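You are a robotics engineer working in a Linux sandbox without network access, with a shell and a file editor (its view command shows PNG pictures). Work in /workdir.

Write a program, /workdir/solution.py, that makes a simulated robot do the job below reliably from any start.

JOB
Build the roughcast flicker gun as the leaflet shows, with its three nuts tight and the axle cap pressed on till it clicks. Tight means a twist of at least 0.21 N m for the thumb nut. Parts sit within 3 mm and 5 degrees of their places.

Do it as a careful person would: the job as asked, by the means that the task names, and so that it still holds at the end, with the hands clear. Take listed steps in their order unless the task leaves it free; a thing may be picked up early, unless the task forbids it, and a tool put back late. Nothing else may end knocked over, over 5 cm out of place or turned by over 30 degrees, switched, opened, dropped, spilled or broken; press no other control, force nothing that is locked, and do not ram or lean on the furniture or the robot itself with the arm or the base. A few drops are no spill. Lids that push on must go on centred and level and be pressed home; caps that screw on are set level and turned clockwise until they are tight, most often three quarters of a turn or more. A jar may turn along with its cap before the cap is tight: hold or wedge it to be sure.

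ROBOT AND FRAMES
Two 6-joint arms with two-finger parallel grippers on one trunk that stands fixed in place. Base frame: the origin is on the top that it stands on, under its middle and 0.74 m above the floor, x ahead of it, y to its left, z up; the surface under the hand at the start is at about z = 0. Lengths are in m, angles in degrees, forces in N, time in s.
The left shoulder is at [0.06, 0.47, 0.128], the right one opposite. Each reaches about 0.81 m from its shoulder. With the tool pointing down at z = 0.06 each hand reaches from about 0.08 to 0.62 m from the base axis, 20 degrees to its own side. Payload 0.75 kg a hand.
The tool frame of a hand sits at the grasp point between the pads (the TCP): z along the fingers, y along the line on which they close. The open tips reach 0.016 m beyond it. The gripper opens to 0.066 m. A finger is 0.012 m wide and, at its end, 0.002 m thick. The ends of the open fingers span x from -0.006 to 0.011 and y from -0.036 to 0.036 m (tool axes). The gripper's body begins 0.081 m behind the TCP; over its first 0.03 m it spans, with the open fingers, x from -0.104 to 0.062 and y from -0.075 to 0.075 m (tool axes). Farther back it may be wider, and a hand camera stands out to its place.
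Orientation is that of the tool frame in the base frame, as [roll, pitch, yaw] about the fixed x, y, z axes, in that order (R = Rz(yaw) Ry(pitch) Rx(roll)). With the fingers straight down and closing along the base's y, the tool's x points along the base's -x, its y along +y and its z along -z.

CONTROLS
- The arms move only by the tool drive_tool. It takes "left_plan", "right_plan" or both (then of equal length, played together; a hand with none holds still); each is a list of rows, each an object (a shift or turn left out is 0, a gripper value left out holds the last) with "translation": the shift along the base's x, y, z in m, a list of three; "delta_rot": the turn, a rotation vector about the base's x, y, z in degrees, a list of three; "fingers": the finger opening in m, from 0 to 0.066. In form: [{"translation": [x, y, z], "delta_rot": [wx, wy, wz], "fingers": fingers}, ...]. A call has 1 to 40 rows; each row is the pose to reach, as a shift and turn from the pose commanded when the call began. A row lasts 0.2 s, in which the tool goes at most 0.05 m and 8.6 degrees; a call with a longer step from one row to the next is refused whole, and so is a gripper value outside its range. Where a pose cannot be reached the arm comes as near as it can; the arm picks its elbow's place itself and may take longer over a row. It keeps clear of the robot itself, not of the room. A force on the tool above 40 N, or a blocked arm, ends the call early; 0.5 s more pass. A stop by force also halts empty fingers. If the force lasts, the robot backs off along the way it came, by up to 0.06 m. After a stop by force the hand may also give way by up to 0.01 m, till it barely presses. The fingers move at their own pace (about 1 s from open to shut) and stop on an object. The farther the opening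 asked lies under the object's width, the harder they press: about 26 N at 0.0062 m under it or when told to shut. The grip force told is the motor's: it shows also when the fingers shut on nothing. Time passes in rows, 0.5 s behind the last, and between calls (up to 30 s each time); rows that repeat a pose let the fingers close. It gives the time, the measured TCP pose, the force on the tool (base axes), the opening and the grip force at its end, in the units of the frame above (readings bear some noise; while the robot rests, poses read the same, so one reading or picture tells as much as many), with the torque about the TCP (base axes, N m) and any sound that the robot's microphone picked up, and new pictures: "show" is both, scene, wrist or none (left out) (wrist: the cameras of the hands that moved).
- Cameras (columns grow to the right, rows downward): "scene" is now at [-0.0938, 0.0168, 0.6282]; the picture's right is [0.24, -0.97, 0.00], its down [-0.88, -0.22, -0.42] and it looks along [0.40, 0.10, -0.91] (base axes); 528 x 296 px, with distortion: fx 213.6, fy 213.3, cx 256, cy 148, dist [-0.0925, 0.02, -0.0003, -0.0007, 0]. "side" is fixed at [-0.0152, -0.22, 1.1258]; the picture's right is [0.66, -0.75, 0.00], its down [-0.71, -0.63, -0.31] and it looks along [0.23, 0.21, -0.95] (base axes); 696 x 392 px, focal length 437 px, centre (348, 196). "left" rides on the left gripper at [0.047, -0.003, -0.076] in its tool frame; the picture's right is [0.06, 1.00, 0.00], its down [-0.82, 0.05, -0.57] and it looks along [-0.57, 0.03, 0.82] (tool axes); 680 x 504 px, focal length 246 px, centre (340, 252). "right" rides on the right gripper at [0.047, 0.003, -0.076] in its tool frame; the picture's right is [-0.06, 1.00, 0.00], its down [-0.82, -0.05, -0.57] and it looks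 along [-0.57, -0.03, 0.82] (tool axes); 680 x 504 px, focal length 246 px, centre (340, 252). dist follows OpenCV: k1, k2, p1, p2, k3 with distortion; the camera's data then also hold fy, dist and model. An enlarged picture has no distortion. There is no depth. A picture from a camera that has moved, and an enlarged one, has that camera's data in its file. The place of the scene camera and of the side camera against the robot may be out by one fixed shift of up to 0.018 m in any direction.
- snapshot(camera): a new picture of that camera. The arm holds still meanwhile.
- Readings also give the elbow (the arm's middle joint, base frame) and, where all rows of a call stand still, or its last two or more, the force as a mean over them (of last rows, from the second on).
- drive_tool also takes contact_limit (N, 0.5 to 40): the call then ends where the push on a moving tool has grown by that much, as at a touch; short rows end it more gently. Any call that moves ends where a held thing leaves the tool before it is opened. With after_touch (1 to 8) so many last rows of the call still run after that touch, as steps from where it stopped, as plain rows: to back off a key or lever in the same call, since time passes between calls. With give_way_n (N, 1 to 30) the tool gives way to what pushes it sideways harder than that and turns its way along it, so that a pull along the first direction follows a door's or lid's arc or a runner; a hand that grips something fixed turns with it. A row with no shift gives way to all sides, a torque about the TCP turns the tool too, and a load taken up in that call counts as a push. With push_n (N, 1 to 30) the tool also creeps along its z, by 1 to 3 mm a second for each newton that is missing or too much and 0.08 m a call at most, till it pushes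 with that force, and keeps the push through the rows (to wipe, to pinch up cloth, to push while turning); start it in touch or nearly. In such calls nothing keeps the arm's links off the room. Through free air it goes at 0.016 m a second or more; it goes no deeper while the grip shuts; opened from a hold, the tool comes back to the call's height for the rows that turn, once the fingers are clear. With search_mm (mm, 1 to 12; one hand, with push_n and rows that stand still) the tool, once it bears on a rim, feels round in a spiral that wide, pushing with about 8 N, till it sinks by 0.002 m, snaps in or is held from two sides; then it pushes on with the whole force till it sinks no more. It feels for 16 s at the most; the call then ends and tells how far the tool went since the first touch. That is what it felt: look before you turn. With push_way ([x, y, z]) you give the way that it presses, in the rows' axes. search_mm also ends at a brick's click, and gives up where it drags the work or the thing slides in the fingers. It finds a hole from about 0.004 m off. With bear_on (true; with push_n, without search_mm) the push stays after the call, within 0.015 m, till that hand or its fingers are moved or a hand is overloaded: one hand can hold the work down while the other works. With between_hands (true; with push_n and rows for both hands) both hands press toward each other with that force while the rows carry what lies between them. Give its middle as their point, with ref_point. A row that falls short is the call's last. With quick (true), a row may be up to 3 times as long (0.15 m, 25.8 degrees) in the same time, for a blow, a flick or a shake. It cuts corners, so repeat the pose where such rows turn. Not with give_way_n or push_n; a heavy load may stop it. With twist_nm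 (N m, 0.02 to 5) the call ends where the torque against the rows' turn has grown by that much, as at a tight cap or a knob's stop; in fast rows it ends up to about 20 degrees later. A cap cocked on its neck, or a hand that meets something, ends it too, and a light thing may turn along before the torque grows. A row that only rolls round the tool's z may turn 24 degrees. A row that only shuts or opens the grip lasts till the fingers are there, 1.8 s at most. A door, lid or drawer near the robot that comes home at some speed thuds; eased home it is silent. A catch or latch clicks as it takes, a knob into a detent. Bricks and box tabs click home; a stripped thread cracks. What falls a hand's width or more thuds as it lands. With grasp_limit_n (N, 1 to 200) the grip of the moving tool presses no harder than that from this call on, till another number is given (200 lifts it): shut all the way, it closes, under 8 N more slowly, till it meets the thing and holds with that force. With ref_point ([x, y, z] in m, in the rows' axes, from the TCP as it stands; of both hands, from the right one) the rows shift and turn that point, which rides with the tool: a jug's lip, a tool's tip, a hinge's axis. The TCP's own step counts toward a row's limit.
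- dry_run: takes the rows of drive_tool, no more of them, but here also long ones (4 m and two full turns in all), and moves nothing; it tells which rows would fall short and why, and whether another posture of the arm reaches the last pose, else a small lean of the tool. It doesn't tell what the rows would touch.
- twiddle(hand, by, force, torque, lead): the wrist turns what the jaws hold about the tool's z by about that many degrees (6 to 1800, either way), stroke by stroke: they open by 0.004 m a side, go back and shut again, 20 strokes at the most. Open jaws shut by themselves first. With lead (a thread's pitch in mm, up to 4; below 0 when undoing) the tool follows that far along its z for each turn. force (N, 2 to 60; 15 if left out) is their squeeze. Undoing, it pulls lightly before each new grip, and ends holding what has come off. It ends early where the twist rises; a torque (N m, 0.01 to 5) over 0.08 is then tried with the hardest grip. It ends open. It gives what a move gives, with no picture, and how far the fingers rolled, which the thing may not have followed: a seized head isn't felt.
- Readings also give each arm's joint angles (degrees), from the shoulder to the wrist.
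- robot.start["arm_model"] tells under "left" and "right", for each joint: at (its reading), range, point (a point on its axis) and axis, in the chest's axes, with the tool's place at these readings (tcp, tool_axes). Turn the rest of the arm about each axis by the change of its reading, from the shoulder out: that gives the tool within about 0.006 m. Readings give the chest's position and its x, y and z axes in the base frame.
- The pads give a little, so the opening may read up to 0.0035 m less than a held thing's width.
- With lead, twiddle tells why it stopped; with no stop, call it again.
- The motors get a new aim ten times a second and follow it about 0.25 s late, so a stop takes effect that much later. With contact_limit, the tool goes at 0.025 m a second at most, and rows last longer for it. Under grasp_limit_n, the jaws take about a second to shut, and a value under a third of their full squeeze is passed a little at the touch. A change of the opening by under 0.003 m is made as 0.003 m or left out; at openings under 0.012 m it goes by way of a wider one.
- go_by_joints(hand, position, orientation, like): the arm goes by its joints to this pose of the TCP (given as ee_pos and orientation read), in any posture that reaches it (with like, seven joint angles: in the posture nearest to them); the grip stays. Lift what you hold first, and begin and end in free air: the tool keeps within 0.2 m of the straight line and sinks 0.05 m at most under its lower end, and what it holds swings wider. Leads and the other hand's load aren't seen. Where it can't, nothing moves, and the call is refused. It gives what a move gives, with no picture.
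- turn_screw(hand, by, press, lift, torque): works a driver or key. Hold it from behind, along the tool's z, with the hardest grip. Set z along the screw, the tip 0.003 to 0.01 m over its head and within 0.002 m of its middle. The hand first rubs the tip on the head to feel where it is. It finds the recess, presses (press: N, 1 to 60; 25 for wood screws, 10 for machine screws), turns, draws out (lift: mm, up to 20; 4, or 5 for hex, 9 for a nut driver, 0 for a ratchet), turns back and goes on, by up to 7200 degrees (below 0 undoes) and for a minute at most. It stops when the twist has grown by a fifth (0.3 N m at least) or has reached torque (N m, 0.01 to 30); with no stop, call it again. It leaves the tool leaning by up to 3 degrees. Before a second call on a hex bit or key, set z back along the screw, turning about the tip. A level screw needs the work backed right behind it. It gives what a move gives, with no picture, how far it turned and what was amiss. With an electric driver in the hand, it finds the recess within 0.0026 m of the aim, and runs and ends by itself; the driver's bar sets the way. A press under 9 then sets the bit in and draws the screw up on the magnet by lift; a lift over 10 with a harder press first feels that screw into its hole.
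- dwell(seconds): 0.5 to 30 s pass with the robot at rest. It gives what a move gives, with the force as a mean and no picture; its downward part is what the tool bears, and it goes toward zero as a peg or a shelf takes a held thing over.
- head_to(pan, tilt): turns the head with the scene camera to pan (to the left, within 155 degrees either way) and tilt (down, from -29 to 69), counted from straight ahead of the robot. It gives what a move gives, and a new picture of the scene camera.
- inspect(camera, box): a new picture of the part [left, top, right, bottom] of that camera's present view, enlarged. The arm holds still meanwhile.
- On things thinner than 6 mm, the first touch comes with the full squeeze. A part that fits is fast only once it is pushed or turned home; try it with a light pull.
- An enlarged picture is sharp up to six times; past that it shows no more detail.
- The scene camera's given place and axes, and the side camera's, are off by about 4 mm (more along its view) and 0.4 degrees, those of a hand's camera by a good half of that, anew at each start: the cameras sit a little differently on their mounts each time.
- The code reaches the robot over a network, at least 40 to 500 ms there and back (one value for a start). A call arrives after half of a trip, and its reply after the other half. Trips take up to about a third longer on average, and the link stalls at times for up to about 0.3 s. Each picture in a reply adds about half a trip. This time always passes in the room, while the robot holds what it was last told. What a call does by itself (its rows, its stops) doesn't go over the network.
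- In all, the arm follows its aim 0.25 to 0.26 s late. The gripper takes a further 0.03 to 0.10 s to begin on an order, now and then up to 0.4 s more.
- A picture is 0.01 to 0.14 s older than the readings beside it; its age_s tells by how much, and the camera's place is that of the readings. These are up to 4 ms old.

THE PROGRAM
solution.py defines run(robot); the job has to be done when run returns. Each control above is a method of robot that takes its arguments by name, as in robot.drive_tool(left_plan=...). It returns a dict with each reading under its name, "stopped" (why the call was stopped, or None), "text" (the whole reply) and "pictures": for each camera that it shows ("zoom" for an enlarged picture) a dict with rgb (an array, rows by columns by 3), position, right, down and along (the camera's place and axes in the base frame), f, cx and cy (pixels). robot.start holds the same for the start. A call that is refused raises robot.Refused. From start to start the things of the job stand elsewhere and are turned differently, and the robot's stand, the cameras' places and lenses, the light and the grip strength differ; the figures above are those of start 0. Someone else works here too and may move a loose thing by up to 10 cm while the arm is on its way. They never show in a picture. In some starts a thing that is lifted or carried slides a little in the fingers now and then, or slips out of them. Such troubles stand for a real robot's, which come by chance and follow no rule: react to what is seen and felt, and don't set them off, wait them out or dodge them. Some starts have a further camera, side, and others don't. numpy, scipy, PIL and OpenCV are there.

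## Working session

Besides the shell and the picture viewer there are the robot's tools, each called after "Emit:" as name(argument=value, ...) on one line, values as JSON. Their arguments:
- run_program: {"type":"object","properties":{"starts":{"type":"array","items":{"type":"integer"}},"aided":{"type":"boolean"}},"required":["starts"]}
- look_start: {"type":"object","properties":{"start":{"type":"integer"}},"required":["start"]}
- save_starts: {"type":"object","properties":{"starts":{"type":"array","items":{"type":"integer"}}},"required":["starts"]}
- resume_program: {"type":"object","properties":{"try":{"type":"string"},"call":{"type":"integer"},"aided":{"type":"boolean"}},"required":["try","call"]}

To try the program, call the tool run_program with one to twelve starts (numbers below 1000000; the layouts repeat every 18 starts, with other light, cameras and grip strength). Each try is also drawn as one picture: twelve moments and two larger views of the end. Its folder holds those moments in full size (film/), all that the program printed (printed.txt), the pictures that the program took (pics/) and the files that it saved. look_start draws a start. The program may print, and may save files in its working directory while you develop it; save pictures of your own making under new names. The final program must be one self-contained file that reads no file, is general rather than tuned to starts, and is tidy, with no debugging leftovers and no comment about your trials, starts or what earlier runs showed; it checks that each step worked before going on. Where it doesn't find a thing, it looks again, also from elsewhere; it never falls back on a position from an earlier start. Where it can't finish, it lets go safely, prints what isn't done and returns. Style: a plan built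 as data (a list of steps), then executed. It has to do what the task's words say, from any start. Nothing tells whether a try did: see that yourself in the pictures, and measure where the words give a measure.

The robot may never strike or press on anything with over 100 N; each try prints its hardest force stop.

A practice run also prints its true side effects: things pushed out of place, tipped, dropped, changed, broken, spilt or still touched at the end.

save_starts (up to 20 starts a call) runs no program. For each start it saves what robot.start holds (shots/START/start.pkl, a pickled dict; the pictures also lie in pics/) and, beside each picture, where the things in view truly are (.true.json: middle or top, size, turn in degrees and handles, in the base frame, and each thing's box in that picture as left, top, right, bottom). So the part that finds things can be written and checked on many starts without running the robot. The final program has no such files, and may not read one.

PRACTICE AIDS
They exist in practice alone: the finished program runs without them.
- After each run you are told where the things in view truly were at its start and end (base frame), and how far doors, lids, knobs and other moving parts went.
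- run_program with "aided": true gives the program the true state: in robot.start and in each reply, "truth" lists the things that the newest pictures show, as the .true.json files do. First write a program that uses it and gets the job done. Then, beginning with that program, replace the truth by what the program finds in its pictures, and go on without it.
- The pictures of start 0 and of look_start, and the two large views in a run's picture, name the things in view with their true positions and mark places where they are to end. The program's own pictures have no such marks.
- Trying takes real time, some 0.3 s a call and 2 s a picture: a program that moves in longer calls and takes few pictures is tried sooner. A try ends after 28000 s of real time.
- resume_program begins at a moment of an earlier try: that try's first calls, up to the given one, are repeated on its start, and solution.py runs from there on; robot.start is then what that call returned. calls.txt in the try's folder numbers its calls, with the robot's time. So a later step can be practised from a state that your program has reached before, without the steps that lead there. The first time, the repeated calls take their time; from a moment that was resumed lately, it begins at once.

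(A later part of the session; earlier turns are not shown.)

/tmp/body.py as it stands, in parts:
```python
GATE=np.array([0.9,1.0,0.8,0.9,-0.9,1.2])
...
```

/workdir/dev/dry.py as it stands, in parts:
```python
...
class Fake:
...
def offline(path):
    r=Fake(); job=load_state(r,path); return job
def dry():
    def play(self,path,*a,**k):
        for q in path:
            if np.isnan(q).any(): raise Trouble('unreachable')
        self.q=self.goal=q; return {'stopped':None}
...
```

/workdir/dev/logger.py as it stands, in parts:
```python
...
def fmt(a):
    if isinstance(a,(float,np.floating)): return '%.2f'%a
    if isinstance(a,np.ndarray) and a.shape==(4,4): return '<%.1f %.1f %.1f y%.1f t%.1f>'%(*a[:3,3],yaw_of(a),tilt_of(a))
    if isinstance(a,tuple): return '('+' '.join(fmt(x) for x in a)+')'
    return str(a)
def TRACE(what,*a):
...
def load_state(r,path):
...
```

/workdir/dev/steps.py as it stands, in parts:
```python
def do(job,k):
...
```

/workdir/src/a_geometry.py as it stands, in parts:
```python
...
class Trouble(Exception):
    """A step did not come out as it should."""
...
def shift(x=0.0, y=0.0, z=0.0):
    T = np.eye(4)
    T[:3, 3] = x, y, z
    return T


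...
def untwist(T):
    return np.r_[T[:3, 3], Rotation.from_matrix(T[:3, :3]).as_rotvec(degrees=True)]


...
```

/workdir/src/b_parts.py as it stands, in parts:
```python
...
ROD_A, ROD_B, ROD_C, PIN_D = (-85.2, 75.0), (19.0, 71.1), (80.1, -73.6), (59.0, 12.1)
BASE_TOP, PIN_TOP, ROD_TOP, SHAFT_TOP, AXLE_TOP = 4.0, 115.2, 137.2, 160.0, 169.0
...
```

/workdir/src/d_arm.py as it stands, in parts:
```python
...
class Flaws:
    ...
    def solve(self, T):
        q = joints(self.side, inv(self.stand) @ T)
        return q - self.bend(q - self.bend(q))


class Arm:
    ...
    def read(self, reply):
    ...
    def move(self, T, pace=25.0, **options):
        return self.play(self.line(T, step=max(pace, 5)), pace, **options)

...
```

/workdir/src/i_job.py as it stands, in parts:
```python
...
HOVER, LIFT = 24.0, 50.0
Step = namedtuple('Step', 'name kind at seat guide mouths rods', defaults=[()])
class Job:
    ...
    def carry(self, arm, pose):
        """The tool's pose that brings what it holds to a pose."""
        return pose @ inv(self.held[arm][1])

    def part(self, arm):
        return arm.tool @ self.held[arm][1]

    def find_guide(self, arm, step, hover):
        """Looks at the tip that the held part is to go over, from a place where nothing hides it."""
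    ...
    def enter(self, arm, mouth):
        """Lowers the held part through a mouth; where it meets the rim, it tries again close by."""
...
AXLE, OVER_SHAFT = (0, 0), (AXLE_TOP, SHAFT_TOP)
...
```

```bash
cd /workdir; cat src/e_rig.py src/g_space.py src/h_grips.py
```

```text
# ---------------------------------------------------------------- the robot as a whole

TABLE = (-60, 760), (-580, 830)
HEAD_DOUBT = np.array([10, 10, 10, 0.4, 0.4, 0.4])
CALIBRATION = [(360, 380, 240, -20, 20), (300, 200, 235, 0, 0), (200, 150, 235, -50, 0), (330, 90, 240, 90, 0),
               (310, 100, 240, 155, 0), (330, 50, 240, 150, -30), (240, 30, 300, -20, 25), (230, 60, 235, 25, 15),
               (300, 110, 240, -100, 0), (240, 240, 230, -160, 0)]


class Rig:
    """Both arms and the head camera, all calibrated against the grain of the table top."""

    def __init__(self, robot):
        self.robot, self.heard = robot, ''
        self.arms = {side: Arm(self, side) for side in SHOULDER}
        self.lens, self.head_flaw = None, np.eye(4)

    def call(self, name, **arguments):
        reply = getattr(self.robot, name)(**arguments)
        if 'left_ee_pos' in reply:
            for arm in self.arms.values():
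                arm.read(reply)
        return reply

    def enlarge(self, camera, view, points, zoom=None, bulge=0.0):
        uv = view.project(np.asarray(points, float)) - (view.cx, view.cy)
        uv = uv * (1 + bulge * np.minimum((uv ** 2).sum(1, keepdims=True) / view.f ** 2, 1.5)) + (view.cx, view.cy)
        low, high = np.clip(uv.min(0), 0, view.size), np.clip(uv.max(0), 0, view.size)
        size = view.size / (zoom or np.clip((view.size / (high - low + 1)).min(), 1.05, 6))
        corner = np.clip((low + high - size) / 2, 0, view.size - size)
        return self.call('inspect', camera=camera, box=np.r_[corner, corner + size].tolist())['pictures']['zoom']

    def head_view(self, picture):
        return as_view(picture, self.head_flaw @ camera_pose(picture))

    def head_look(self, points, zoom=None):
        return self.head_view(self.enlarge('scene', self.head_view(self.lens), points, zoom, 0.85 * self.lens['dist'][0]))

    def overview(self):
        """Enlarged pictures of the whole table, joined into one view that looks straight down from the head."""
        eye = self.head_view(self.lens).pose[:3, 3]
        size = [int(b - a) for a, b in TABLE]
        pose = shift(*eye) @ turn('z', -90) @ turn('x', 180)
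        whole = View(np.zeros((*size, 3), np.uint8), pose, eye[2], TABLE[1][1] - eye[1], TABLE[0][1] - eye[0])
        x, y = np.meshgrid(TABLE[0][1] - np.arange(size[0]) - 0.5, TABLE[1][1] - np.arange(size[1]) - 0.5, indexing='ij')
        ground = np.stack([x, y, 0 * x], -1)
        total, weight = np.zeros((*size, 3), np.float32), np.zeros(size, np.float32)
        for tile in self.tiles(ground[::40, ::40].reshape(-1, 3)):
            uv = tile.project(ground)
            share = np.clip(np.minimum(uv, tile.size - 1 - uv).min(-1) - 1, 0, 12).astype(np.float32)
            total += sample(tile.rgb, uv, cv2.INTER_CUBIC) * share[..., None]
            weight += share
        whole.rgb = (total / np.maximum(weight, 1e-3)[..., None]).astype(np.uint8)
        return whole

    def tiles(self, points, zoom=3.6):
        lens = self.head_view(self.lens)
        uv = lens.project(points) - (lens.cx, lens.cy)
        uv = uv * (1 + 0.85 * self.lens['dist'][0] * np.minimum((uv ** 2).sum(1, keepdims=True) / lens.f ** 2, 1.5))
        uv, size = np.clip(uv + (lens.cx, lens.cy), 0, lens.size), lens.size / zoom

        def spread(values, width):
            count = int(np.ceil(max(np.ptp(values) - width, 0) / (0.9 * width))) + 1
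            return np.linspace(values.min(), max(values.max() - width, values.min()), count)

        for top in spread(uv[:, 1], size[1]):
            for left in spread(uv[abs(uv[:, 1] - top - size[1] / 2) <= size[1] / 2 + 1, 0], size[0]):
                corner = np.minimum((left, top), lens.size - size)
                reply = self.call('inspect', camera='scene', box=np.r_[corner, corner + size].tolist())
                yield self.head_view(reply['pictures']['zoom'])

    def calibrate(self, overview):
        """Fits the flaws of both arms and of the head so that all cameras see the table's grain in one place."""
        sightings, x = [], np.zeros(6 + 2 * len(Flaws.DOUBT))
        eye = shift(*overview.pose[:3, 3])

        def unpack(x):
            values = Flaws.USUAL + Flaws.DOUBT * x[6:].reshape(2, -1)
            return eye @ twist(x[:6] * HEAD_DOUBT) @ inv(eye), {s: Flaws(s, v) for s, v in zip(SHOULDER, values)}

        def misses(x):
            head, flaws = unpack(x)
            return np.array([(meet(flaws[side].camera(q), own) - meet(head @ overview.pose, other))[:, :2]
                             for side, q, own, other in sightings])

        for side, arm in self.arms.items():
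            for place in CALIBRATION:
                arm.play([self.posture(side, *place)], rest=1)
                rays = match_table(arm.look(), overview)
                if rays:
                    some = np.linspace(0, len(rays[0]) - 1, 40).astype(int)
                    sightings.append((side, arm.q, rays[0][some], rays[1][some]))
            arm.play([self.rest(side)])
        while min(sum(s[0] == side for s in sightings) for side in SHOULDER) >= 5:
            x = least_squares(lambda x: np.r_[misses(x).ravel(), x], x, method='lm').x
            errors = norm(misses(x), axis=2).mean(1)
            if errors.max() < 1.2:
                self.head_flaw, flaws = unpack(x)
                for side, arm in self.arms.items():
                    arm.flaws = flaws[side]
                return overview.moved(self.head_flaw)
            sightings.pop(errors.argmax())
        raise Trouble('the cameras could not be matched to each other')

    def posture(self, side, x, y, z, swing=0.0, tilt=0.0):
        """Joint angles for a place given as for the left arm; swing turns the tool from the arm's own heading."""
        s = 1 if side == 'left' else -1
        heading = np.degrees(np.arctan2(s * y - SHOULDER[side][1], x - SHOULDER[side][0]))
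        return self.arms[side].flaws.solve(shift(x, s * y, z) @ pointing(heading + s * swing, tilt))

    def rest(self, side):
        return self.posture(side, 270, 370, 310)
# ---------------------------------------------------------------- free space

PAD = np.array([2.5, 0, 11])


class Thing:
    def __init__(self, kind, pose):
        self.kind, self.shape, self.pose, self.seat = kind, SHAPES[kind], pose, None

    @property
    def body(self):
        return self.shape, self.pose

    @property
    def points(self):
        return apply(self.pose, self.shape.skin)


def hand_points(width):
    return np.concatenate([FINGERS[0].skin[::2] + (0, width / 2, 0), FINGERS[1].skin[::2] - (0, width / 2, 0), PALM.skin])


class Space:
    """What an arm has to keep clear of: things, walls and the stands of the arms."""

    def __init__(self, arm, things, walls):
        stands = [level(polar(r, np.arange(0, 360, 6)) + at[:2], z) for at in SHOULDER.values()
                  for r, z in ((110, 20), (70, 70))]
        self.arm, self.walls = arm, np.array(walls)
        self.tree = cKDTree(np.concatenate([t.points for t in things] + stands))

    def gap(self, q, points, enough=20.0):
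        """The least distance from the arm, with these points riding on its tool, to anything but the table."""
        if not ((q > JOINT_LOW) & (q < JOINT_HIGH)).all():
            return -np.inf
        elbow, wrist, _ = links(self.arm.side, q)
        limb, points = np.linspace(elbow, wrist, 10), apply(self.arm.flaws.tool(q), points)
        rough = min((self.walls - points[:, :2].max(0)).min(), (self.walls - limb[:, :2].max(0)).min() - 70,
                    self.tree.query(limb, distance_upper_bound=enough + 45)[0].min() - 45, points[:, 2].min() + enough - 1)
        return min(rough, self.tree.query(points, distance_upper_bound=enough)[0].min(), enough)

    def route(self, start, goal, points, margin=12.0):
        """Postures that lead to the goal with the margin to spare."""
        side, flaws, rng = self.arm.side, self.arm.flaws, np.random.default_rng(0)
        ends = [(q, min(self.gap(q, points), apply(flaws.tool(q), points)[:, 2].min(), margin) - 1) for q in (start, goal)]

        def leg(a, b, step):
            count = int(span(a, b) / step) + 1
            return sweep(side, a, b, np.arange(1, count + 1) / count)

        def free(a, b):
            way = leg(a, b, 14)
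            if not abs(np.diff([a, *way, b], axis=0)).max() < 15:
                return False
            for q in rng.permutation(way):
                near = min([margin] + [gap + 0.1 * span(q, end) for end, gap in ends])
                if self.gap(q, points, margin) < near or apply(flaws.tool(q), points)[:, 2].min() < near:
                    return False
            return True

        def through(*vias):
            return np.concatenate([leg(a, b, 38) for a, b in itertools.pairwise((start, *vias, goal))])

        if free(start, goal):
            return through()
        vias, out, back = [], [], []
        for share in np.r_[np.zeros(80), np.ones(80), rng.random(200)]:
            tool = flaws.tool(sweep(side, start, goal, [share])[0])
            tool[:3, 3] += rng.normal((0, 0, 80), 55) * rng.uniform(0.3, 1.6)
            q = flaws.solve(tool)
            if tool[2, 3] > 60 and self.gap(q, points, margin + 5) >= margin + 5:
                vias.append(q)
        for q in sorted(vias, key=lambda q: span(start, q, goal)):
            leaves, arrives = free(start, q), free(q, goal)
            if leaves and arrives:
                return through(q)
            out, back = out + [q] * leaves, back + [q] * arrives
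        for a, b in sorted(itertools.product(out, back), key=lambda ab: span(start, *ab, goal))[:300]:
            if free(a, b):
                return through(a, b)
        raise Trouble('no free way for the %s arm' % side)
# ---------------------------------------------------------------- ways to hold the parts

Grip = namedtuple('Grip', 'width spots tilts best_tilt symmetry play')
Hold = namedtuple('Hold', 'arm grip backing spin drop')
ROUND = range(0, 360, 15)
LEANS = (-20, -10, 0, 10, 20, 30, 40, 45)


def around(heights, headings=ROUND):
    """Spots for the fingertips on a part's axis: x, y, z and the heading of the tool."""
    return [(0, 0, z, heading) for z in heights for heading in headings]


GRIPS = {
    'shaft': Grip(13.6, around((95, 115, 135), range(0, 360, 90)), (10, 20, 30, 40), 25, 90, 0.2),
    'wheel': Grip(32, around((10.5,)), LEANS, 5, 90, 2),
    'spacer': Grip(30, around((3,)), LEANS, 5, 15, 0.01),
    'handle': Grip(29, around((85, 65)), (-30, 0, 10, 20, 30, 45, 60), 20, 15, 0.01),
    'bar': Grip(13.6, around((99, 85)), LEANS[2:], 15, 15, 0.01),
    'hood': Grip(1.8, [(*polar(66.1, a), 93, a + s) for a in (195, 205, 215) for s in (90, 270)], LEANS, 0, 360, 2),
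    'plate': Grip(36, around((9,)), LEANS, 5, 360, 2),
    'nut': Grip(27.5, around((3,)), LEANS, 0, 15, 0.01),
    'crank': Grip(29.6, around((7,)), LEANS, 5, 360, 2),
    'cap': Grip(19, around((3,)), LEANS, 0, 15, 0.01),
}


def grip_pose(spot, tilt):
    """The tool in a part's frame, with the lowest corner of its fingers at the spot's height."""
    t = np.radians(tilt)
    return shift(*spot[:3]) @ shift(z=5 * np.cos(t) + 5 * abs(np.sin(t))) @ pointing(spot[3], tilt) @ shift(*-PAD)


def raised(T, heights):
    return np.array([shift(z=h) @ T for h in heights])


def strain(arm, poses):
    """How awkward these tool poses are for an arm; infinite where it cannot take them."""
    q = arm.flaws.solve(np.asarray(poses))
    if not ((q > JOINT_LOW + 3) & (q < JOINT_HIGH - 2)).all() or q[:, 2].min() < 24 or np.ptp(q, axis=0).max() > 60:
        return np.inf
    over = np.maximum([(45 - q[:, 2]) / 12, (35 - q[:, 4]) / 15, (abs(q[:, 5]) - 120) / 50, (-50 - q[:, 1]) / 30], 0)
    return ((over ** 2).sum(0) + (q[:, 3] / 45) ** 2 + abs(q[:, 5]) / 400).max()
```

```bash
cd /workdir; cat src/i_job.py; for f in dev/build.py dev/logger.py dev/steps.py dev/dry.py dev/show.py dev/look.py; do echo "#### $f"; cat $f; done; cat /tmp/body.py
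```

```text
# ---------------------------------------------------------------- the work

HOVER, LIFT = 24.0, 50.0
Step = namedtuple('Step', 'name kind at seat guide mouths rods', defaults=[()])


class Job:
    def __init__(self, robot):
        self.rig = Rig(robot)
        self.things, self.walls = [], (np.inf, np.inf)
        self.held = {}

    def one(self, kind):
        return next(t for t in self.things if t.kind == kind)

    @property
    def frame(self):
        return self.one('frame')

    def space(self, arm, *ignored):
        return Space(arm, [t for t in self.things if t not in ignored], self.walls)

    def choose(self, thing, seat, top):
        """The best way to take a thing, carry it over the height `top` and lower it toward its seat."""
        spec, rise = GRIPS[thing.kind], top + HOVER - seat[2, 3]
        drops = np.r_[np.arange(0, rise - HOVER - 12, 6), rise - HOVER - 6, rise - 10, rise + 10]
        open_hand, tight_hand = hand_points(min(spec.width + 26, OPEN)), hand_points(spec.width + 4)
        spaces = {arm: (self.space(arm, thing), self.space(arm)) for arm in self.rig.arms.values()}

        def backings(grip):
            way = unit((0, 0, 1) - (thing.pose @ grip)[:3, 2])
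            return [shift(*way * d) for d in (45, 65, 85, 110)]

        @functools.cache
        def take_strain(arm, spot, tilt):
            return strain(arm, raised(thing.pose @ grip_pose(spot, tilt), (0, LIFT)))

        @functools.cache
        def put_strain(arm, spot, tilt):
            return strain(arm, raised(seat @ grip_pose(spot, tilt), (max(rise - 100, 0), rise + 10)))

        @functools.cache
        def take_room(arm, spot, tilt):
            grip = grip_pose(spot, tilt)
            others, everything = spaces[arm]
            for backing in backings(grip):
                tool = backing @ thing.pose @ grip
                if everything.gap(arm.flaws.solve(tool), open_hand) > 9:
                    way = [thing.pose @ grip + (tool - thing.pose @ grip) * k / 3 for k in range(3)]
                    gap = min(others.gap(q, open_hand) for q in arm.flaws.solve(np.array(way + [shift(z=LIFT) @ way[0]])))
                    return (((20 - gap) / 9) ** 2 if gap > 3 else np.inf), backing
            return np.inf, None

        @functools.cache
        def put_room(arm, spot, tilt):
            reached = np.inf
            for drop, q in zip(drops[::-1], arm.flaws.solve(raised(seat @ grip_pose(spot, tilt), drops[::-1]))):
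                if spaces[arm][0].gap(q, tight_hand, 6) < 4:
                    break
                reached = drop
            return (reached / 25 if reached <= max(min(rise - HOVER - 20, 75), 0) else np.inf), reached

        options = []
        for arm, spot, tilt in itertools.product(spaces, spec.spots, spec.tilts):
            first = take_strain(arm, spot, tilt) + ((tilt - spec.best_tilt) / 18) ** 2
            for spin in range(0, 360, spec.symmetry) if first < np.inf else ():
                turned = (*spot[:3], (spot[3] + spin) % 360)
                options.append((first + put_strain(arm, turned, tilt), arm, spot, turned, tilt))
        best, least = None, np.inf
        for cost, arm, spot, turned, tilt in sorted(options, key=lambda o: o[0]):
            if cost >= least:
                break
            if cost + put_room(arm, turned, tilt)[0] < least:
                (a, backing), (b, drop) = take_room(arm, spot, tilt), put_room(arm, turned, tilt)
                if cost + a + b < least:
                    best, least = Hold(arm, grip_pose(spot, tilt), backing, turned[3] - spot[3], drop), cost + a + b
                    self.note = arm.side, spot, turned, tilt, drop, round(cost, 1), round(a, 1), round(b, 1)
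        return best, least

    def load(self, arm):
        """The points that ride on an arm's tool."""
        if arm not in self.held:
            return hand_points(arm.width)
        thing, place = self.held[arm]
        return np.r_[hand_points(arm.width), apply(place, thing.shape.skin[::3])]

    def travel(self, arm, goal, pace=45.0):
        goal = arm.flaws.solve(goal) if goal.ndim == 2 else goal
        thing = self.held.get(arm, [None])[0]
        arm.play(self.space(arm, thing).route(arm.goal, goal, self.load(arm)), pace, rest=1)

    def covers(self, arm, thing):
        held, place = self.held.get(arm, (None, None))
        if held:
            held.pose = arm.tool @ place
        return arm.jaws() + [t.body for t in self.things if t is not thing and t.kind not in ('post', 'leaflet')]

    def sight(self, arm, thing, doubt, spots=(), wide=None):
        """Fits a thing in a wide picture of the hand's camera, then in ones enlarged on it or on spots of it."""
        views, covers = [wide or arm.look()], self.covers(arm, thing)
        pivot = np.mean(spots, 0) if len(spots) else None
        found = fit(thing.shape, thing.pose, doubt, views, covers, pivot)
        for points in [np.r_[circle(14, z - 10, (x, y)), circle(14, z + 8, (x, y))] for x, y, z in spots] or [thing.shape.hull]:
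            if views[0].shows(apply(found.pose, points)).mean() > 0.3:
                views.append(arm.look(apply(found.pose, points)))
        found = fit(thing.shape, found.pose, np.minimum(doubt, 6 * found.spread + (0.5, 0.5, 0.5, 0.2, 0.2, 0.2)), views, covers, pivot)
        TRACE('sight', thing, found, views, covers)
        return found

    def take(self, thing, hold):
        arm, spec = hold.arm, GRIPS[thing.kind]
        for other in self.rig.arms.values():
            if other is not arm and abs(other.goal - self.rig.rest(other.side)).max() > 1:
                self.travel(other, self.rig.rest(other.side))
        arm.grip(min(spec.width + 26, OPEN))
        self.travel(arm, hold.backing @ thing.pose @ hold.grip)
        found = self.sight(arm, thing, (4, 4, 1, 0.5, 0.5, 0.01 if spec.symmetry == 15 else 3))
        thing.pose = found.pose
        tool = thing.pose @ hold.grip
        arm.move(shift(*hold.backing[:3, 3] * 0.4) @ tool, 12)
        arm.move(tool, 8, free=False, rest=1)
        TRACE('at grip', untwist(inv(tool) @ arm.tool))
        arm.grip(0)
        TRACE('shut', arm.width, untwist(inv(tool) @ arm.tool))
        self.held[arm] = thing, inv(arm.tool) @ thing.pose
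        arm.move(shift(z=LIFT) @ tool, 12, rest=1)
        self.inspect_held(arm)

    def inspect_held(self, arm, wide=None):
        thing, place = self.held[arm]
        self.covers(arm, thing)
        found = self.sight(arm, thing, (1.5, 1.5, 1.5, 2, 2, GRIPS[thing.kind].play), wide=wide)
        self.held[arm] = thing, inv(arm.tool) @ found.pose
        TRACE('in hand', arm.width, untwist(inv(place) @ self.held[arm][1]))

    def seat(self, step, spin=0.0):
        """Where a part is to end. What goes on the shaft follows the shaft."""
        if step.guide == 'frame':
            return self.frame.pose @ upright(*step.at, step.seat, spin)
        top = self.one('shaft').pose @ shift(z=SHAFT_TOP - BASE_TOP)
        skew = wrap(yaw_of(top) - yaw_of(self.frame.pose), 90)
        return upright(*top[:2, 3], top[2, 3] - SHAFT_TOP + step.seat, yaw_of(self.frame.pose) + skew + spin)

    def carry(self, arm, pose):
        """The tool's pose that brings what it holds to a pose."""
        return pose @ inv(self.held[arm][1])

    def part(self, arm):
        return arm.tool @ self.held[arm][1]

    def find_guide(self, arm, step, hover):
        """Looks at the tip that the held part is to go over, from a place where nothing hides it."""
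        thing, place = self.held[arm]
        guide = self.one(step.guide)
        spots = [(x, y, step.mouths[-1] - (BASE_TOP if step.guide == 'shaft' else 0)) for x, y in step.rods or [step.at]]
        ring = apply(guide.pose, np.concatenate([circle(r, z - dz, (x, y), 8) for x, y, z in spots for r, dz in ((9, 0), (6, 12))]))
        space, load, lens = self.space(arm, thing), self.load(arm), self.rig.robot.start['pictures'][arm.side]
        options = []
        for radius, angle in itertools.product((0, 20, 35, 50, 70, 100), range(0, 360, 30)):
            tool = shift(*polar(radius, angle)) @ hover
            view = as_view(lens, tool @ arm.flaws.mount)
            seen = view.shows(ring, 25)
            for shape, pose in arm.jaws(tool) + [(thing.shape, tool @ place)]:
                seen &= ~shape.hides(apply(inv(pose), view.pose[:3, 3]), apply(inv(pose), ring))
            options.append((strain(arm, [tool]) + radius / 25 - 8 * seen.mean(), tool))
        for cost, tool in sorted(options, key=lambda o: o[0]):
            if space.gap(arm.flaws.solve(tool), load) > 10:
                break
        self.travel(arm, tool)
        wide = arm.look()
        self.inspect_held(arm, wide)
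        doubt = (2, 2, 1, 0.3, 0.3, 1) if step.guide == 'frame' else (1.5, 1.5, 0.7, 0.3, 0.3, 6)
        guide.pose = self.sight(arm, guide, doubt, spots, wide).pose

    def enter(self, arm, mouth):
        """Lowers the held part through a mouth; where it meets the rim, it tries again close by."""
        for attempt in range(12):
            arm.move(self.carry(arm, shift(z=14 if attempt == 0 else 9) @ mouth), 12)
            arm.move(self.carry(arm, shift(z=3) @ mouth), 4, rest=1)
            above = untwist(inv(mouth) @ self.part(arm))
            arm.move(self.carry(arm, shift(z=-7) @ mouth), 3, free=False)
            miss = untwist(inv(mouth) @ self.part(arm))
            TRACE('peck', above, miss, arm.force)
            if miss[2] < -3.5:
                return
        raise Trouble('the part does not go on')

    def put(self, step, hold):
        arm = hold.arm
        thing = self.held[arm][0]
        self.find_guide(arm, step, self.carry(arm, shift(z=step.mouths[0] + HOVER - step.seat) @ self.seat(step, hold.spin)))
        seat = self.seat(step, hold.spin)
        arm.move(self.carry(arm, shift(z=step.mouths[0] + 12 - step.seat) @ seat), 15)
        for mouth in step.mouths[1:] or step.mouths:
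            self.enter(arm, shift(z=mouth - step.seat) @ seat)
        reply = arm.move(self.carry(arm, shift(z=hold.drop - 1) @ seat), 5, free=False, contact_limit=12)
        TRACE('down', untwist(inv(seat) @ self.part(arm)), arm.force, reply['stopped'])
        arm.grip(GRIPS[thing.kind].width + 12)
        del self.held[arm]
        thing.pose = seat
        tool = arm.tool
        arm.move(shift(z=max(AXLE_TOP + 35 - tool[2, 3], 40)) @ tool, 15, rest=1)
        found = self.sight(arm, thing, (1, 1, 2, 0.5, 0.5, 4))
        thing.pose = found.pose


AXLE, OVER_SHAFT = (0, 0), (AXLE_TOP, SHAFT_TOP)
PLAN = [
    Step('square shaft', 'shaft', AXLE, 4, 'frame', (AXLE_TOP,)),
    Step('first wheel', 'wheel', AXLE, 7, 'shaft', OVER_SHAFT),
    Step('first spacer', 'spacer', AXLE, 25, 'shaft', OVER_SHAFT),
    Step('second wheel', 'wheel', AXLE, 37, 'shaft', OVER_SHAFT),
    Step('second spacer', 'spacer', AXLE, 55, 'shaft', OVER_SHAFT),
    Step('third wheel', 'wheel', AXLE, 67, 'shaft', OVER_SHAFT),
    Step('third spacer', 'spacer', AXLE, 85, 'shaft', OVER_SHAFT),
    Step('fourth wheel', 'wheel', AXLE, 97, 'shaft', OVER_SHAFT),
    Step('handle', 'handle', ROD_A, 4, 'frame', (ROD_TOP,)),
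    Step('flicker bar', 'bar', PIN_D, 4, 'frame', (PIN_TOP + 20, PIN_TOP)),
    Step('hood', 'hood', AXLE, 4, 'frame', (AXLE_TOP, ROD_TOP), (ROD_B, ROD_C)),
    Step('upper plate', 'plate', AXLE, 117, 'frame', (AXLE_TOP, SHAFT_TOP, ROD_TOP), (ROD_A, ROD_B, ROD_C)),
]
#### dev/build.py
# python3 dev/build.py body.py : library + dev logger + test body -> solution.py
import sys,glob
src='\n\n'.join(open(f).read().rstrip('\n')+'\n' for f in sorted(glob.glob('/workdir/src/*.py')))
if len(sys.argv)>1:
    src+='\n\n'+open('/workdir/dev/logger.py').read()+'\n'+open(sys.argv[1]).read()
open('/workdir/solution.py','w').write(src)
compile(src,'solution.py','exec')
#### dev/logger.py
import pickle,time,traceback,os
np.set_printoptions(precision=2,suppress=True,linewidth=200)
class Logged:
    def __init__(s,r): s._r=r; s.start=r.start; s.Refused=r.Refused; s.log=[]; s.tag=''; s.last=r.start
    def __getattr__(s,n):
        if n.startswith('_'): raise AttributeError(n)
        def f(**kw):
            t=time.time(); r=getattr(s._r,n)(**kw); s.log.append((n,s.tag,kw,{k:v for k,v in r.items() if k!='pictures'},time.time()-t))
            if 'time_s' in r: s.last=r
            return r
        return f
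    def save(s): pickle.dump(({k:v for k,v in s.start.items() if k!='pictures'},s.log),open('log.pkl','wb'))
DEV={'n':0,'base':0}
OUT=open('trace.txt','w')
def fmt(a):
    if isinstance(a,(float,np.floating)): return '%.2f'%a
    if isinstance(a,np.ndarray) and a.shape==(4,4): return '<%.1f %.1f %.1f y%.1f t%.1f>'%(*a[:3,3],yaw_of(a),tilt_of(a))
    if isinstance(a,tuple): return '('+' '.join(fmt(x) for x in a)+')'
    return str(a)
def TRACE(what,*a):
    r=DEV['r']; head='%d %.0fs'%(len(r.log)+DEV['base'],r.last['time_s'])
    if what=='sight':
        thing,found,views,covers=a; DEV['n']+=1
        os.makedirs('sights',exist_ok=True)
        names={id(v):k for k,v in SHAPES.items()}; names.update({id(FINGERS[0]):'f0',id(FINGERS[1]):'f1'})
        pickle.dump(dict(kind=thing.kind,guess=thing.pose,pose=found.pose,views=[(cv2.imencode('.png',v.rgb)[1],v.pose,v.f,v.cx,v.cy) for v in views],covers=[(names[id(s)],T) for s,T in covers]),open('sights/%03d.pkl'%DEV['n'],'wb'))
        print(head,'sight#%d'%DEV['n'],thing.kind,fmt(found.pose),'d',untwist(inv(thing.pose)@found.pose).round(1),'sc %.2f seen %.2f'%(found.score,found.seen),'sp',found.spread[:3],file=OUT,flush=True)
    else: print(head,what,*[fmt(x) for x in a],file=OUT,flush=True)
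def save_state(job,name):
    r=DEV['r']; rig=job.rig; call=len(r.log)+DEV['base']
    d=dict(call=call,head=rig.head_flaw,lens=rig.lens,walls=job.walls,things=[{k:v for k,v in t.__dict__.items() if k!='shape'} for t in job.things],
        arms={s:dict({k:v for k,v in a.__dict__.items() if k not in('rig','flaws')},values=a.flaws.values) for s,a in rig.arms.items()},
        held={a.side:(job.things.index(t),p) for a,(t,p) in job.held.items()},start={'pictures':r.start['pictures']},extra=DEV.get('extra'),
        job={k:v for k,v in job.__dict__.items() if k not in('rig','things','walls','held')})
    pickle.dump(d,open('state_%s.pkl'%name,'wb')); TRACE('STATE',name,call)
def load_state(r,path):
    d=pickle.load(open(path,'rb')); DEV['base']=d['call']; DEV['extra']=d['extra']
    now=r.start; r.start=dict(now,pictures=d['start']['pictures'])
    job=Job.__new__(Job); job.__dict__.update(d['job']); rig=job.rig=Rig.__new__(Rig); rig.robot=r; rig.heard=''; rig.lens=d['lens']; rig.head_flaw=d['head']; rig.arms={}
    for s,v in d['arms'].items():
        a=Arm.__new__(Arm); a.flaws=Flaws(s,v.pop('values')); a.__dict__.update(v); a.rig=rig; rig.arms[s]=a
        if not hasattr(a,'lag'): a.lag,a.rising=USUAL_LAG.copy(),np.zeros(6,int)
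    job.walls=d['walls']; job.things=[]
    for v in d['things']: t=Thing(v['kind'],v['pose']); t.__dict__.update(v); job.things.append(t)
    job.held={rig.arms[s]:(job.things[i],p) for s,(i,p) in d['held'].items()}
    if 'time_s' not in r.last: r.last=dict(time_s=0)
    DEV['job']=job
    return job
def run(robot):
    r=DEV['r']=Logged(robot); t=time.time()
    try: go(r)
    except Exception as e:
        print(repr(e)); traceback.print_exc(file=OUT)
        if 'job' in DEV: save_state(DEV['job'],'crash')
    finally: r.save(); OUT.flush(); print('wall %.0f cpu %.0f calls %d'%(time.time()-t,time.process_time(),len(r.log)))
#### dev/steps.py
def do(job,k):
    step=PLAN[k]; t=time.time(); opts=[]
    for th in job.things:
        if th.kind==step.kind and th.seat is None:
            job.note=None; hold,cost=job.choose(th,job.seat(step),step.mouths[0]); opts.append((cost,th,hold,job.note))
    cost,th,hold,note=min(opts,key=lambda o:o[0]); TRACE('==',step.name,note,time.time()-t)
    job.take(th,hold); job.put(step,hold); th.seat=k
    save_state(job,'s%d'%k)
#### dev/dry.py
# kinematic stand-in for the robot: planning only
exec(open('/workdir/dev/look.py').read())
exec(open('/workdir/dev/logger.py').read().replace("OUT=open('trace.txt','w')","OUT=sys.stdout").replace('def TRACE','def TRACE0'))
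class Fake:
    start={}; last={'time_s':0}; log=[]
def offline(path):
    r=Fake(); job=load_state(r,path); return job
def dry():
    def play(self,path,*a,**k):
        for q in path:
            if np.isnan(q).any(): raise Trouble('unreachable')
        self.q=self.goal=q; return {'stopped':None}
    def grip(self,width,**k): self.width=width if width>0 else GRIPS[DEV['kind']].width-1
    Arm.play=play; Arm.grip=grip; Arm.look=lambda s,p=None:None
    Job.sight=lambda s,arm,thing,*a,**k: Fit(thing.pose,1,1,np.zeros(6))
#### dev/show.py
# python3 dev/show.py run cols scale n[:view] ... : overlays of logged sights -> /tmp/m.png
exec(open('/workdir/dev/look.py').read())
ims=[]
for a in sys.argv[4:]:
    n,*k=a.split(':'); d=sight(sys.argv[1],int(n))
    for v in ([d['views'][int(k[0])]] if k else d['views']):
        ims.append(overlay(v,[(d['shape'],d['pose'])],d['covers'],gap=9)); cv2.putText(ims[-1],a,(5,25),0,0.8,(255,255,0),2)
sheet(ims,int(sys.argv[2]),scale=float(sys.argv[3]))
#### dev/look.py
# dev helpers: load sources, start-2 views, overlays
import sys,glob,pickle,time
sys.path.insert(0,'/workdir/dev')
for f in sorted(glob.glob('/workdir/src/*.py')): exec(compile(open(f).read(),f,'exec'))
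from mont import mont
np.set_printoptions(precision=2,suppress=True,linewidth=200)
def gam(im,g=0.7): return (255*(im/255.)**g).astype(np.uint8)
def overlay(view,things,covers=(),g=0.7,crop=False,gap=5,out=None):
    im=gam(view.rgb,g).copy(); allp=[]
    k=1
    for sh,T in things:
        P,D=view.contour(sh,T,list(covers)+[t for t in things if t[1] is not T],gap)
        if len(P): allp.append(view.project(apply(T,P)))
    if crop and allp:
        a=np.concatenate(allp); x0,y0=np.maximum(a.min(0)-25,0).astype(int); x1,y1=(a.max(0)+25).astype(int)
        im=im[y0:y1,x0:x1]; k=min(680/im.shape[1],504/im.shape[0]); im=cv2.resize(im,None,fx=k,fy=k,interpolation=cv2.INTER_CUBIC)
        allp=[(p-(x0,y0)+.5)*k-.5 for p in allp]
    cols=[(0,255,0),(255,0,255),(0,255,255),(255,255,0),(255,60,60)]
    for i,p in enumerate(allp):
        for u in p: cv2.circle(im,(int(u[0]*16),int(u[1]*16)),13,cols[i%5],-1,cv2.LINE_AA,4)
    return im
def old_views():
    V=pickle.load(open('/workdir/dev/views2.pkl','rb')); o={}
    for k,v in V.items():
        T=np.eye(4); T[:3,:3]=v['R']; T[:3,3]=v['t']*1000
        o[k]=View(v['rgb'],T,v['f'],v['cx'],v['cy']); o[k].src=v
    return o
def rect(v,T,half,res,grid=10,g=0.6):
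    n=int(2*half/res); a=(np.arange(n)+.5)*res-half
    P=apply(T,np.stack(list(np.meshgrid(a,-a))+[np.zeros((n,n))],-1))
    uv=v.project(P).astype(np.float32)
    im=gam(cv2.remap(v.rgb,uv[...,0],uv[...,1],cv2.INTER_CUBIC),g)
    if grid:
        gg=im.copy()
        for s in np.arange(-int(half/grid),int(half/grid)+1):
            i=int((s*grid+half)/res); col=(255,0,0) if s==0 else (0,255,0)
            cv2.line(gg,(i,0),(i,n),col); cv2.line(gg,(0,i),(n,i),col)
        im=cv2.addWeighted(im,0.7,gg,0.3,0)
    return im
def TRACE(*a): pass
def sight(run,n):
    d=pickle.load(open(glob.glob('/workdir/runs/%s*/sights/%03d.pkl'%(run,n))[0],'rb'))
    S=dict(SHAPES,f0=FINGERS[0],f1=FINGERS[1])
    d['views']=[View(cv2.imdecode(b,1),*r) for b,*r in d['views']]; d['covers']=[(S[k],T) for k,T in d['covers']]; d['shape']=SHAPES[d['kind']]
    return d
def sheet(ims,cols=2,out='/tmp/m.png',scale=1):
    ims=[cv2.copyMakeBorder(cv2.resize(i,None,fx=min(680/i.shape[1],504/i.shape[0]),fy=min(680/i.shape[1],504/i.shape[0])),0,504,0,680,0)[:504,:680] for i in ims]
    while len(ims)%cols: ims.append(0*ims[0])
    m=np.vstack([np.hstack(ims[i:i+cols]) for i in range(0,len(ims),cols)])
    cv2.imwrite(out,cv2.resize(m,None,fx=scale,fy=scale,interpolation=cv2.INTER_AREA)[...,::-1])
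GATE=np.array([0.9,1.0,0.8,0.9,-0.9,1.2])
def go(r):
    job=load_state(r,'/workdir/runs/012_start5/state_crash.pkl'); arm=job.rig.arms['right']; place=job.held[arm][1]
    base=upright(355.7,38,159.7,yaw_of(job.part(arm)))
    arm.move(job.carry(arm,shift(z=25)@base),10)
    def q(z,off): return arm.flaws.solve(job.carry(arm,shift(*off,z)@base))
    def err(): return untwist(inv(base)@job.part(arm))[:3].round(1)
    for k in range(24):
        off=(0,0) if k<16 else polar(1.2,k*90)
        if k%2: arm.play([q(13,off)-GATE,q(13,off),q(9,off),q(5,off)],40); 
        else: arm.play([q(13,off)-GATE,q(13,off)-GATE*0.6,q(13,off)-GATE*0.3]+[q(z,off) for z in (13,11,9,7,5)],40)
        a=err()
        arm.play([q(z,off) for z in (1,-3,-6)],free=False); b=err(); c=None
        if b[2]>-4:
            arm.play([q(-7,off)+(0,0,0,0,0,w) for w in (4,-4,4,-4,0)],free=False); c=err()
        TRACE('p',k,a,b,c,arm.force)
        arm.play([q(z,off) for z in (4,14)],free=False)
    TRACE('lag',arm.lag)
    arm.move(job.carry(arm,shift(z=30)@base),10)
    job.inspect_held(arm); job.sight(arm,job.one('shaft'),(2,2,1,0.3,0.3,5))
```

```bash
cd /workdir; ls start0/pics pics runs/010_start5 runs/008_start5 | head -80; cat runs/010_start5/trace.txt | tail -30; cat /tmp/t1.py
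```

```text
pics:

runs/008_start5:
calls.txt
film
film.png
log.pkl
overview.png
pics
printed.txt
solution.py

runs/010_start5:
calls.txt
film
film.png
log.pkl
pics
printed.txt
sights
solution.py
state_s0.pkl
state_s1.pkl
trace.txt

start0/pics:
000_left.json
000_left.png
000_right.json
000_right.png
000_scene.json
000_scene.png
000_side.json
000_side.png
92 140s sight#5 shaft <356.1 38.2 5.0 y-175.6 t0.4> d [-0.4 -0.1  1.1  0.4  0.1 -0.5] sc 0.71 seen 0.57 sp [0.06 0.31 0.46]
92 140s STATE s0 92
92 140s == first wheel (left (0 0 10.50 30) (0 0 10.50 30) 10 60.00 0.10 0.00 2.40) 4.54
96 149s sight#6 wheel <226.9 230.2 0.2 y-87.3 t0.2> d [-1.2  1.   0.2  0.1 -0.1  0.7] sc 0.75 seen 1.16 sp [0.13 0.09 0.29]
98 153s at grip [-0.25 -0.37  0.7   0.13  0.06 -0.12]
99 154s shut 30.20 [-0.31 -0.42  0.9   0.29 -0.04  0.17]
102 156s sight#7 wheel <225.8 230.4 50.9 y-87.7 t0.4> d [-0.1 -0.6  0.  -0.3  0.3 -0.3] sc 0.70 seen 1.04 sp [0.15 0.11 0.2 ]
102 156s in hand 30.20 [-0.11 -0.7  -0.09 -0.31  0.31 -0.33]
105 161s sight#8 wheel <367.0 20.4 187.6 y-85.1 t0.4> d [ 0.3  0.2 -0.4  0.4 -0.1  0.2] sc 0.71 seen 1.02 sp [0.16 0.11 0.22]
105 161s in hand 30.20 [ 0.17  0.21 -0.38  0.37 -0.06  0.24]
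106 161s sight#9 shaft <356.1 38.0 4.4 y-174.7 t0.1> d [ 0.1  0.1 -0.6 -0.3 -0.   0.9] sc 0.61 seen 0.90 sp [0.07 0.09 0.38]
110 168s peck [-0.24 -0.52  2.69 -0.19  0.29  0.23] [ 0.52  0.36 -5.9  -0.19 -0.16  0.33] [ 4.3 -6.9  0.5]
111 172s down [ 0.12  0.91 63.91  0.18 -0.64  0.49] [-0.2  0.   1.5] None
115 176s sight#10 wheel <356.0 38.0 8.1 y-84.5 t0.3> d [ 0.4  0.2  0.6  0.3 -0.2  0.3] sc 0.71 seen 0.62 sp [0.12 0.09 0.64]
115 176s STATE s1 115
115 176s == first spacer (left (0 0 10.50 15) (0 0 10.50 15) 20 54.00 1.10 0.00 2.20) 1.36
Traceback (most recent call last):
  File "solution.py", line 1199, in run
    try: go(r)
         ~~^^^
  File "solution.py", line 1214, in go
    for k in range(0,4): do(job,k)
                         ~~^^^^^^^
  File "solution.py", line 1209, in do
    job.take(th,hold); job.put(step,hold); th.seat=k
    ~~~~~~~~^^^^^^^^^
  File "solution.py", line 1039, in take
    arm, spec = hold.arm, GRIPS[thing.kind]
                ^^^^^^^^
AttributeError: 'NoneType' object has no attribute 'arm'
exec(open('/workdir/dev/look.py').read())
class Replay:
    def __init__(s,path): s.start,s.log=pickle.load(open(path,'rb')); s.k=0
    def __getattr__(s,n):
        if n.startswith('_'): raise AttributeError(n)
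        def f(**kw):
            while s.log[s.k][0]!=n: s.k+=1
            s.k+=1; return s.log[s.k-1][3]
        return f
def load(st):
    r=Replay('/workdir/runs/008_start%d/log.pkl'%st); rig=Rig(r)
    rig.lens=rig.call('head_to')['pictures']['scene']; o=rig.overview(); looks=[]
    for s,a in rig.arms.items():
        for k in range(10): v=a.look(); looks.append((s,a.q,v))
    return r,rig,o,looks
if __name__=='__main__':
  for st in (0,5,9):
    r,rig,o,looks=load(st); out=[]
    for s,q,v in looks:
        t=time.time(); m=match_table(v,o); print(st,s,None if m is None else len(m[0]),round(time.time()-t,2),end=' | ')
        if m: out.append((s,q,m))
    print()
    pickle.dump((out,o.pose),open('/tmp/m%d.pkl'%st,'wb'))
```

View /workdir/runs/008_start5/overview.png

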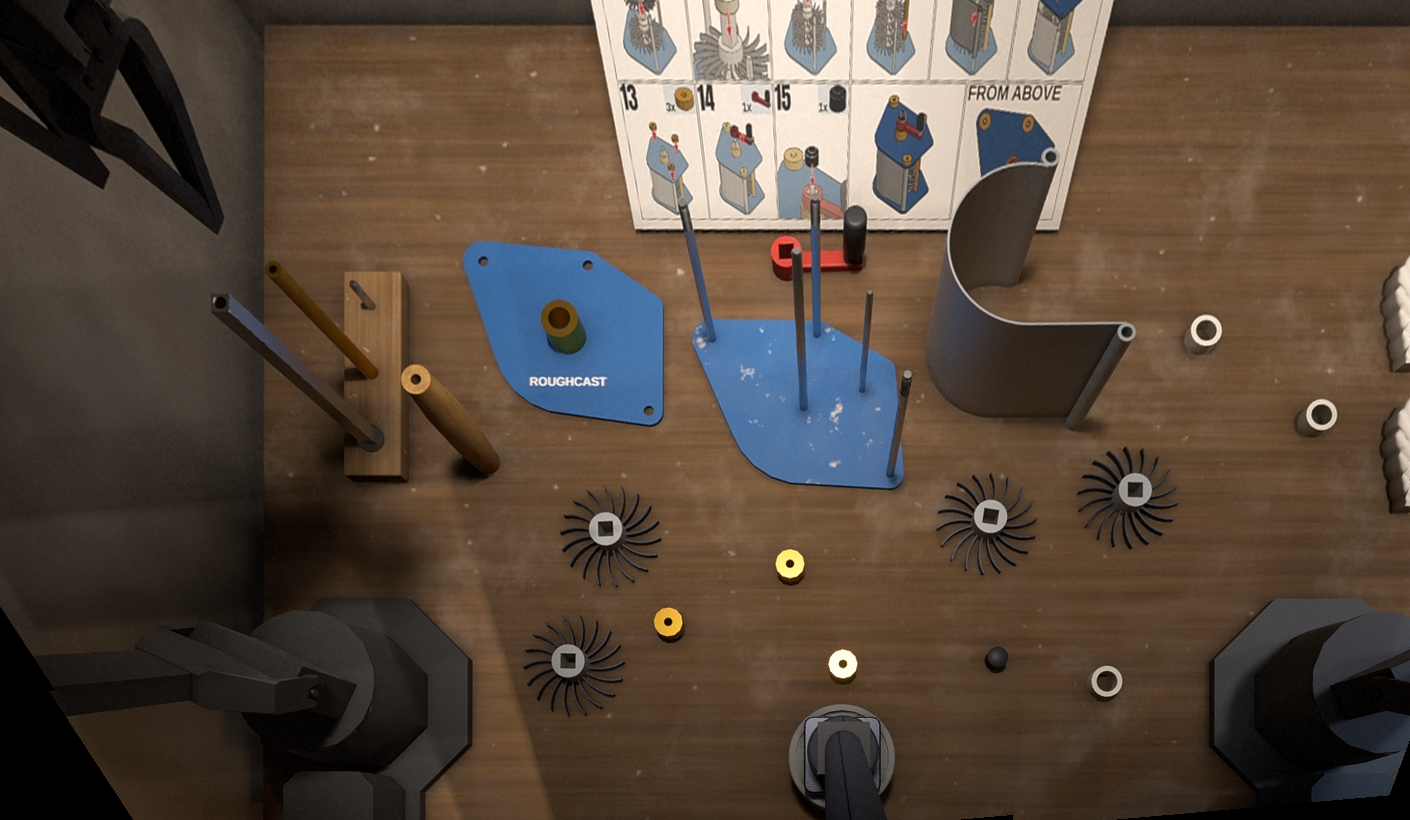

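```bash
cd /workdir; python3 - <<'E'
s=open('src/i_job.py').read()
a=s.index("    def enter(self"); b=s.index("        reply = arm.move(self.carry(arm, shift(z=hold.drop - 1)")
new='''    def enter(self, arm, mouth, wiggle, free=True):
        """Lowers the held part through a mouth; where it meets the rim, it wiggles, then comes again."""
        def at(z):
            return arm.flaws.solve(self.carry(arm, shift(z=z) @ mouth))

        def inside():
            TRACE('peck', untwist(inv(mouth) @ self.part(arm)), arm.force)
            return (self.part(arm) - mouth)[2, 3] < -3.5

        for _ in range(3):
            arm.play([at(13) - GATE] * free + [at(13), at(9), at(5)], free=free)
            TRACE('above', untwist(inv(mouth) @ self.part(arm)))
            arm.play([at(1), at(-3), at(-6)], free=False)
            if inside():
                return True
            arm.play([at(-7) + (0, 0, 0, 0, 0, wiggle * s) for s in (1, -1, 1, -1, 0)], free=False)
            if inside():
                return True
            arm.play([at(4), at(14)], free=False)
        return False

    def put(self, step, hold):
        arm = hold.arm
        thing = self.held[arm][0]
        for _ in range(3):
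            self.find_guide(arm, step, self.carry(arm, shift(z=step.top + HOVER - step.seat) @ self.seat(step, hold.spin)))
            seat = self.seat(step, hold.spin)
            arm.move(self.carry(arm, shift(z=step.top + 12 - step.seat) @ seat), 15)
            if all(self.enter(arm, shift(z=mouth - step.seat) @ seat, step.wiggle, k == 0) for k, mouth in enumerate(step.mouths)):
                break
            arm.move(self.carry(arm, shift(z=step.top + HOVER - step.seat) @ seat), 10, free=False)
        else:
            raise Trouble('the %s does not go on' % step.name)
'''
s=s[:a]+new+s[b:]
s=s.replace("HOVER, LIFT = 24.0, 50.0\nStep = namedtuple('Step', 'name kind at seat guide mouths rods', defaults=[()])",
"HOVER, LIFT = 24.0, 50.0\nGATE = np.array([0.9, 1.0, 0.8, 0.9, -0.9, 1.2])\nStep = namedtuple('Step', 'name kind at seat guide top mouths wiggle rods', defaults=[4, ()])")
a=s.index("AXLE, OVER_SHAFT")
s=s[:a]+'''AXLE, ON_SHAFT = (0, 0), ('shaft', AXLE_TOP, [SHAFT_TOP])
PLAN = [
    Step('square shaft', 'shaft', AXLE, 4, 'frame', AXLE_TOP, [AXLE_TOP]),
    Step('first wheel', 'wheel', AXLE, 7, *ON_SHAFT),
    Step('first spacer', 'spacer', AXLE, 25, *ON_SHAFT),
    Step('second wheel', 'wheel', AXLE, 37, *ON_SHAFT),
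    Step('second spacer', 'spacer', AXLE, 55, *ON_SHAFT),
    Step('third wheel', 'wheel', AXLE, 67, *ON_SHAFT),
    Step('third spacer', 'spacer', AXLE, 85, *ON_SHAFT),
    Step('fourth wheel', 'wheel', AXLE, 97, *ON_SHAFT),
    Step('handle', 'handle', ROD_A, 4, 'frame', ROD_TOP, [ROD_TOP]),
    Step('flicker bar', 'bar', PIN_D, 4, 'frame', PIN_TOP + 20, [PIN_TOP]),
    Step('hood', 'hood', AXLE, 4, 'frame', AXLE_TOP, [ROD_TOP], 1.2, (ROD_B, ROD_C)),
    Step('upper plate', 'plate', AXLE, 117, 'frame', AXLE_TOP, [SHAFT_TOP, ROD_TOP], 2, (ROD_A, ROD_B, ROD_C)),
]
'''
open('src/i_job.py','w').write(s)
d=open('dev/steps.py').read().replace('step.mouths[0]','step.top'); open('dev/steps.py','w').write(d)
E
cat > /tmp/b.py <<'E'
def go(r):
    job=load_state(r,'/workdir/runs/010_start5/state_s1.pkl')
    for k in range(2,12): do(job,k)
E
cat dev/steps.py /tmp/b.py > /tmp/body.py; python3 dev/build.py /tmp/body.py; python3 -c "
exec(open('dev/dry.py').read())
j=offline('runs/010_start5/state_s1.pkl')
for t in j.things: print(t.kind,fmt(t.pose),t.seat)"
```

```text
frame <355.7 38.0 -0.0 y-85.2 t0.0> None
shaft <356.1 38.0 4.4 y-174.7 t0.1> 0
wheel <356.0 38.0 8.1 y-84.5 t0.3> 1
spacer <342.0 -471.0 0.0 y-41.0 t0.0> None
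wheel <97.0 266.0 0.0 y-1.0 t0.0> None
spacer <80.0 -261.0 0.0 y-97.0 t0.0> None
wheel <238.0 -145.0 0.0 y-99.0 t0.0> None
spacer <424.0 -358.0 0.0 y70.0 t0.0> None
wheel <264.0 -286.0 0.0 y-91.0 t0.0> None
bar <380.0 460.0 14.0 y-90.0 t0.0> None
handle <301.0 353.0 0.0 y-158.0 t0.0> None
hood <413.0 -150.7 0.0 y-89.0 t0.0> None
plate <424.0 271.5 0.0 y-90.0 t0.0> None
crank <496.9 53.8 0.0 y-88.0 t0.0> None
nut <137.0 169.0 0.0 y-35.0 t0.0> None
nut <194.0 50.0 0.0 y-61.0 t0.0> None
cap <102.1 -154.6 0.0 y0.0 t0.0> None
nut <96.9 -2.2 0.0 y0.0 t0.0> None
rack <380.0 460.0 0.0 y-90.0 t0.0> None
leaflet <536.1 -4.7 0.0 y0.0 t0.0> None
post <0.0 0.0 0.0 y0.0 t0.0> None
```

Emit:
resume_program(try="010_start5", call=115, aided=true)

```text
start 5: the program ran to its end; ended at 647 s after 268 calls; force stops 0; side effects: none; picture: runs/016_start5/film.png
truly, at the start (base frame, m): flicker gun frame middle [0.357, 0.043, 0.085], turned -85.0 degrees; square shaft middle [0.315, 0.46, 0.092], turned -90.0 degrees; spring comb wheel middle [0.226, 0.229, 0.009], turned -88.0 degrees; nylon spacer middle [0.342, -0.471, 0.006], turned -41.0 degrees; spring comb wheel middle [0.097, 0.266, 0.009], turned -1.0 degrees; nylon spacer middle [0.08, -0.261, 0.006], turned -97.0 degrees; spring comb wheel middle [0.238, -0.145, 0.009], turned -99.0 degrees; nylon spacer middle [0.424, -0.358, 0.006], turned 70.0 degrees; spring comb wheel middle [0.264, -0.286, 0.009], turned -91.0 degrees; flicker bar middle [0.38, 0.46, 0.07], turned -90.0 degrees; wooden carrying handle middle [0.301, 0.353, 0.056], turned -158.0 degrees; curved hood middle [0.412, -0.161, 0.056], turned -89.0 degrees; upper side plate middle [0.428, 0.277, 0.013], turned -90.0 degrees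; crank middle [0.498, 0.023, 0.025], turned -88.0 degrees; thumb nut middle [0.137, 0.169, 0.007], turned -35.0 degrees; thumb nut middle [0.194, 0.05, 0.007], turned -61.0 degrees
truly, at the end (base frame, m): flicker gun frame middle [0.357, 0.043, 0.085], turned -85.0 degrees; square shaft middle [0.354, 0.038, 0.082], turned 177.0 degrees; spring comb wheel middle [0.354, 0.038, 0.016], turned -93.0 degrees; spring comb wheel middle [0.354, 0.038, 0.046], turned -93.0 degrees; nylon spacer middle [0.354, 0.038, 0.061], turned -126.0 degrees; spring comb wheel middle [0.354, 0.037, 0.076], turned -93.0 degrees; nylon spacer middle [0.354, 0.037, 0.031], turned -31.0 degrees; spring comb wheel middle [0.354, 0.038, 0.106], turned -94.0 degrees; flicker bar middle [0.372, -0.02, 0.06], turned -161.0 degrees; wooden carrying handle middle [0.422, 0.128, 0.06], turned -174.0 degrees; curved hood middle [0.354, 0.028, 0.06], turned -85.0 degrees; upper side plate middle [0.358, 0.043, 0.13], turned -85.0 degrees; crank middle [0.498, 0.023, 0.025], turned -88.0 degrees; thumb nut middle [0.137, 0.169, 0.007], turned -35.0 degrees; thumb nut middle [0.194, 0.05, 0.007], turned -61.0 degrees; thumb nut middle [0.096, -0.002, 0.007], turned -148.0 degrees
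wall 346 cpu 63 calls 268
```

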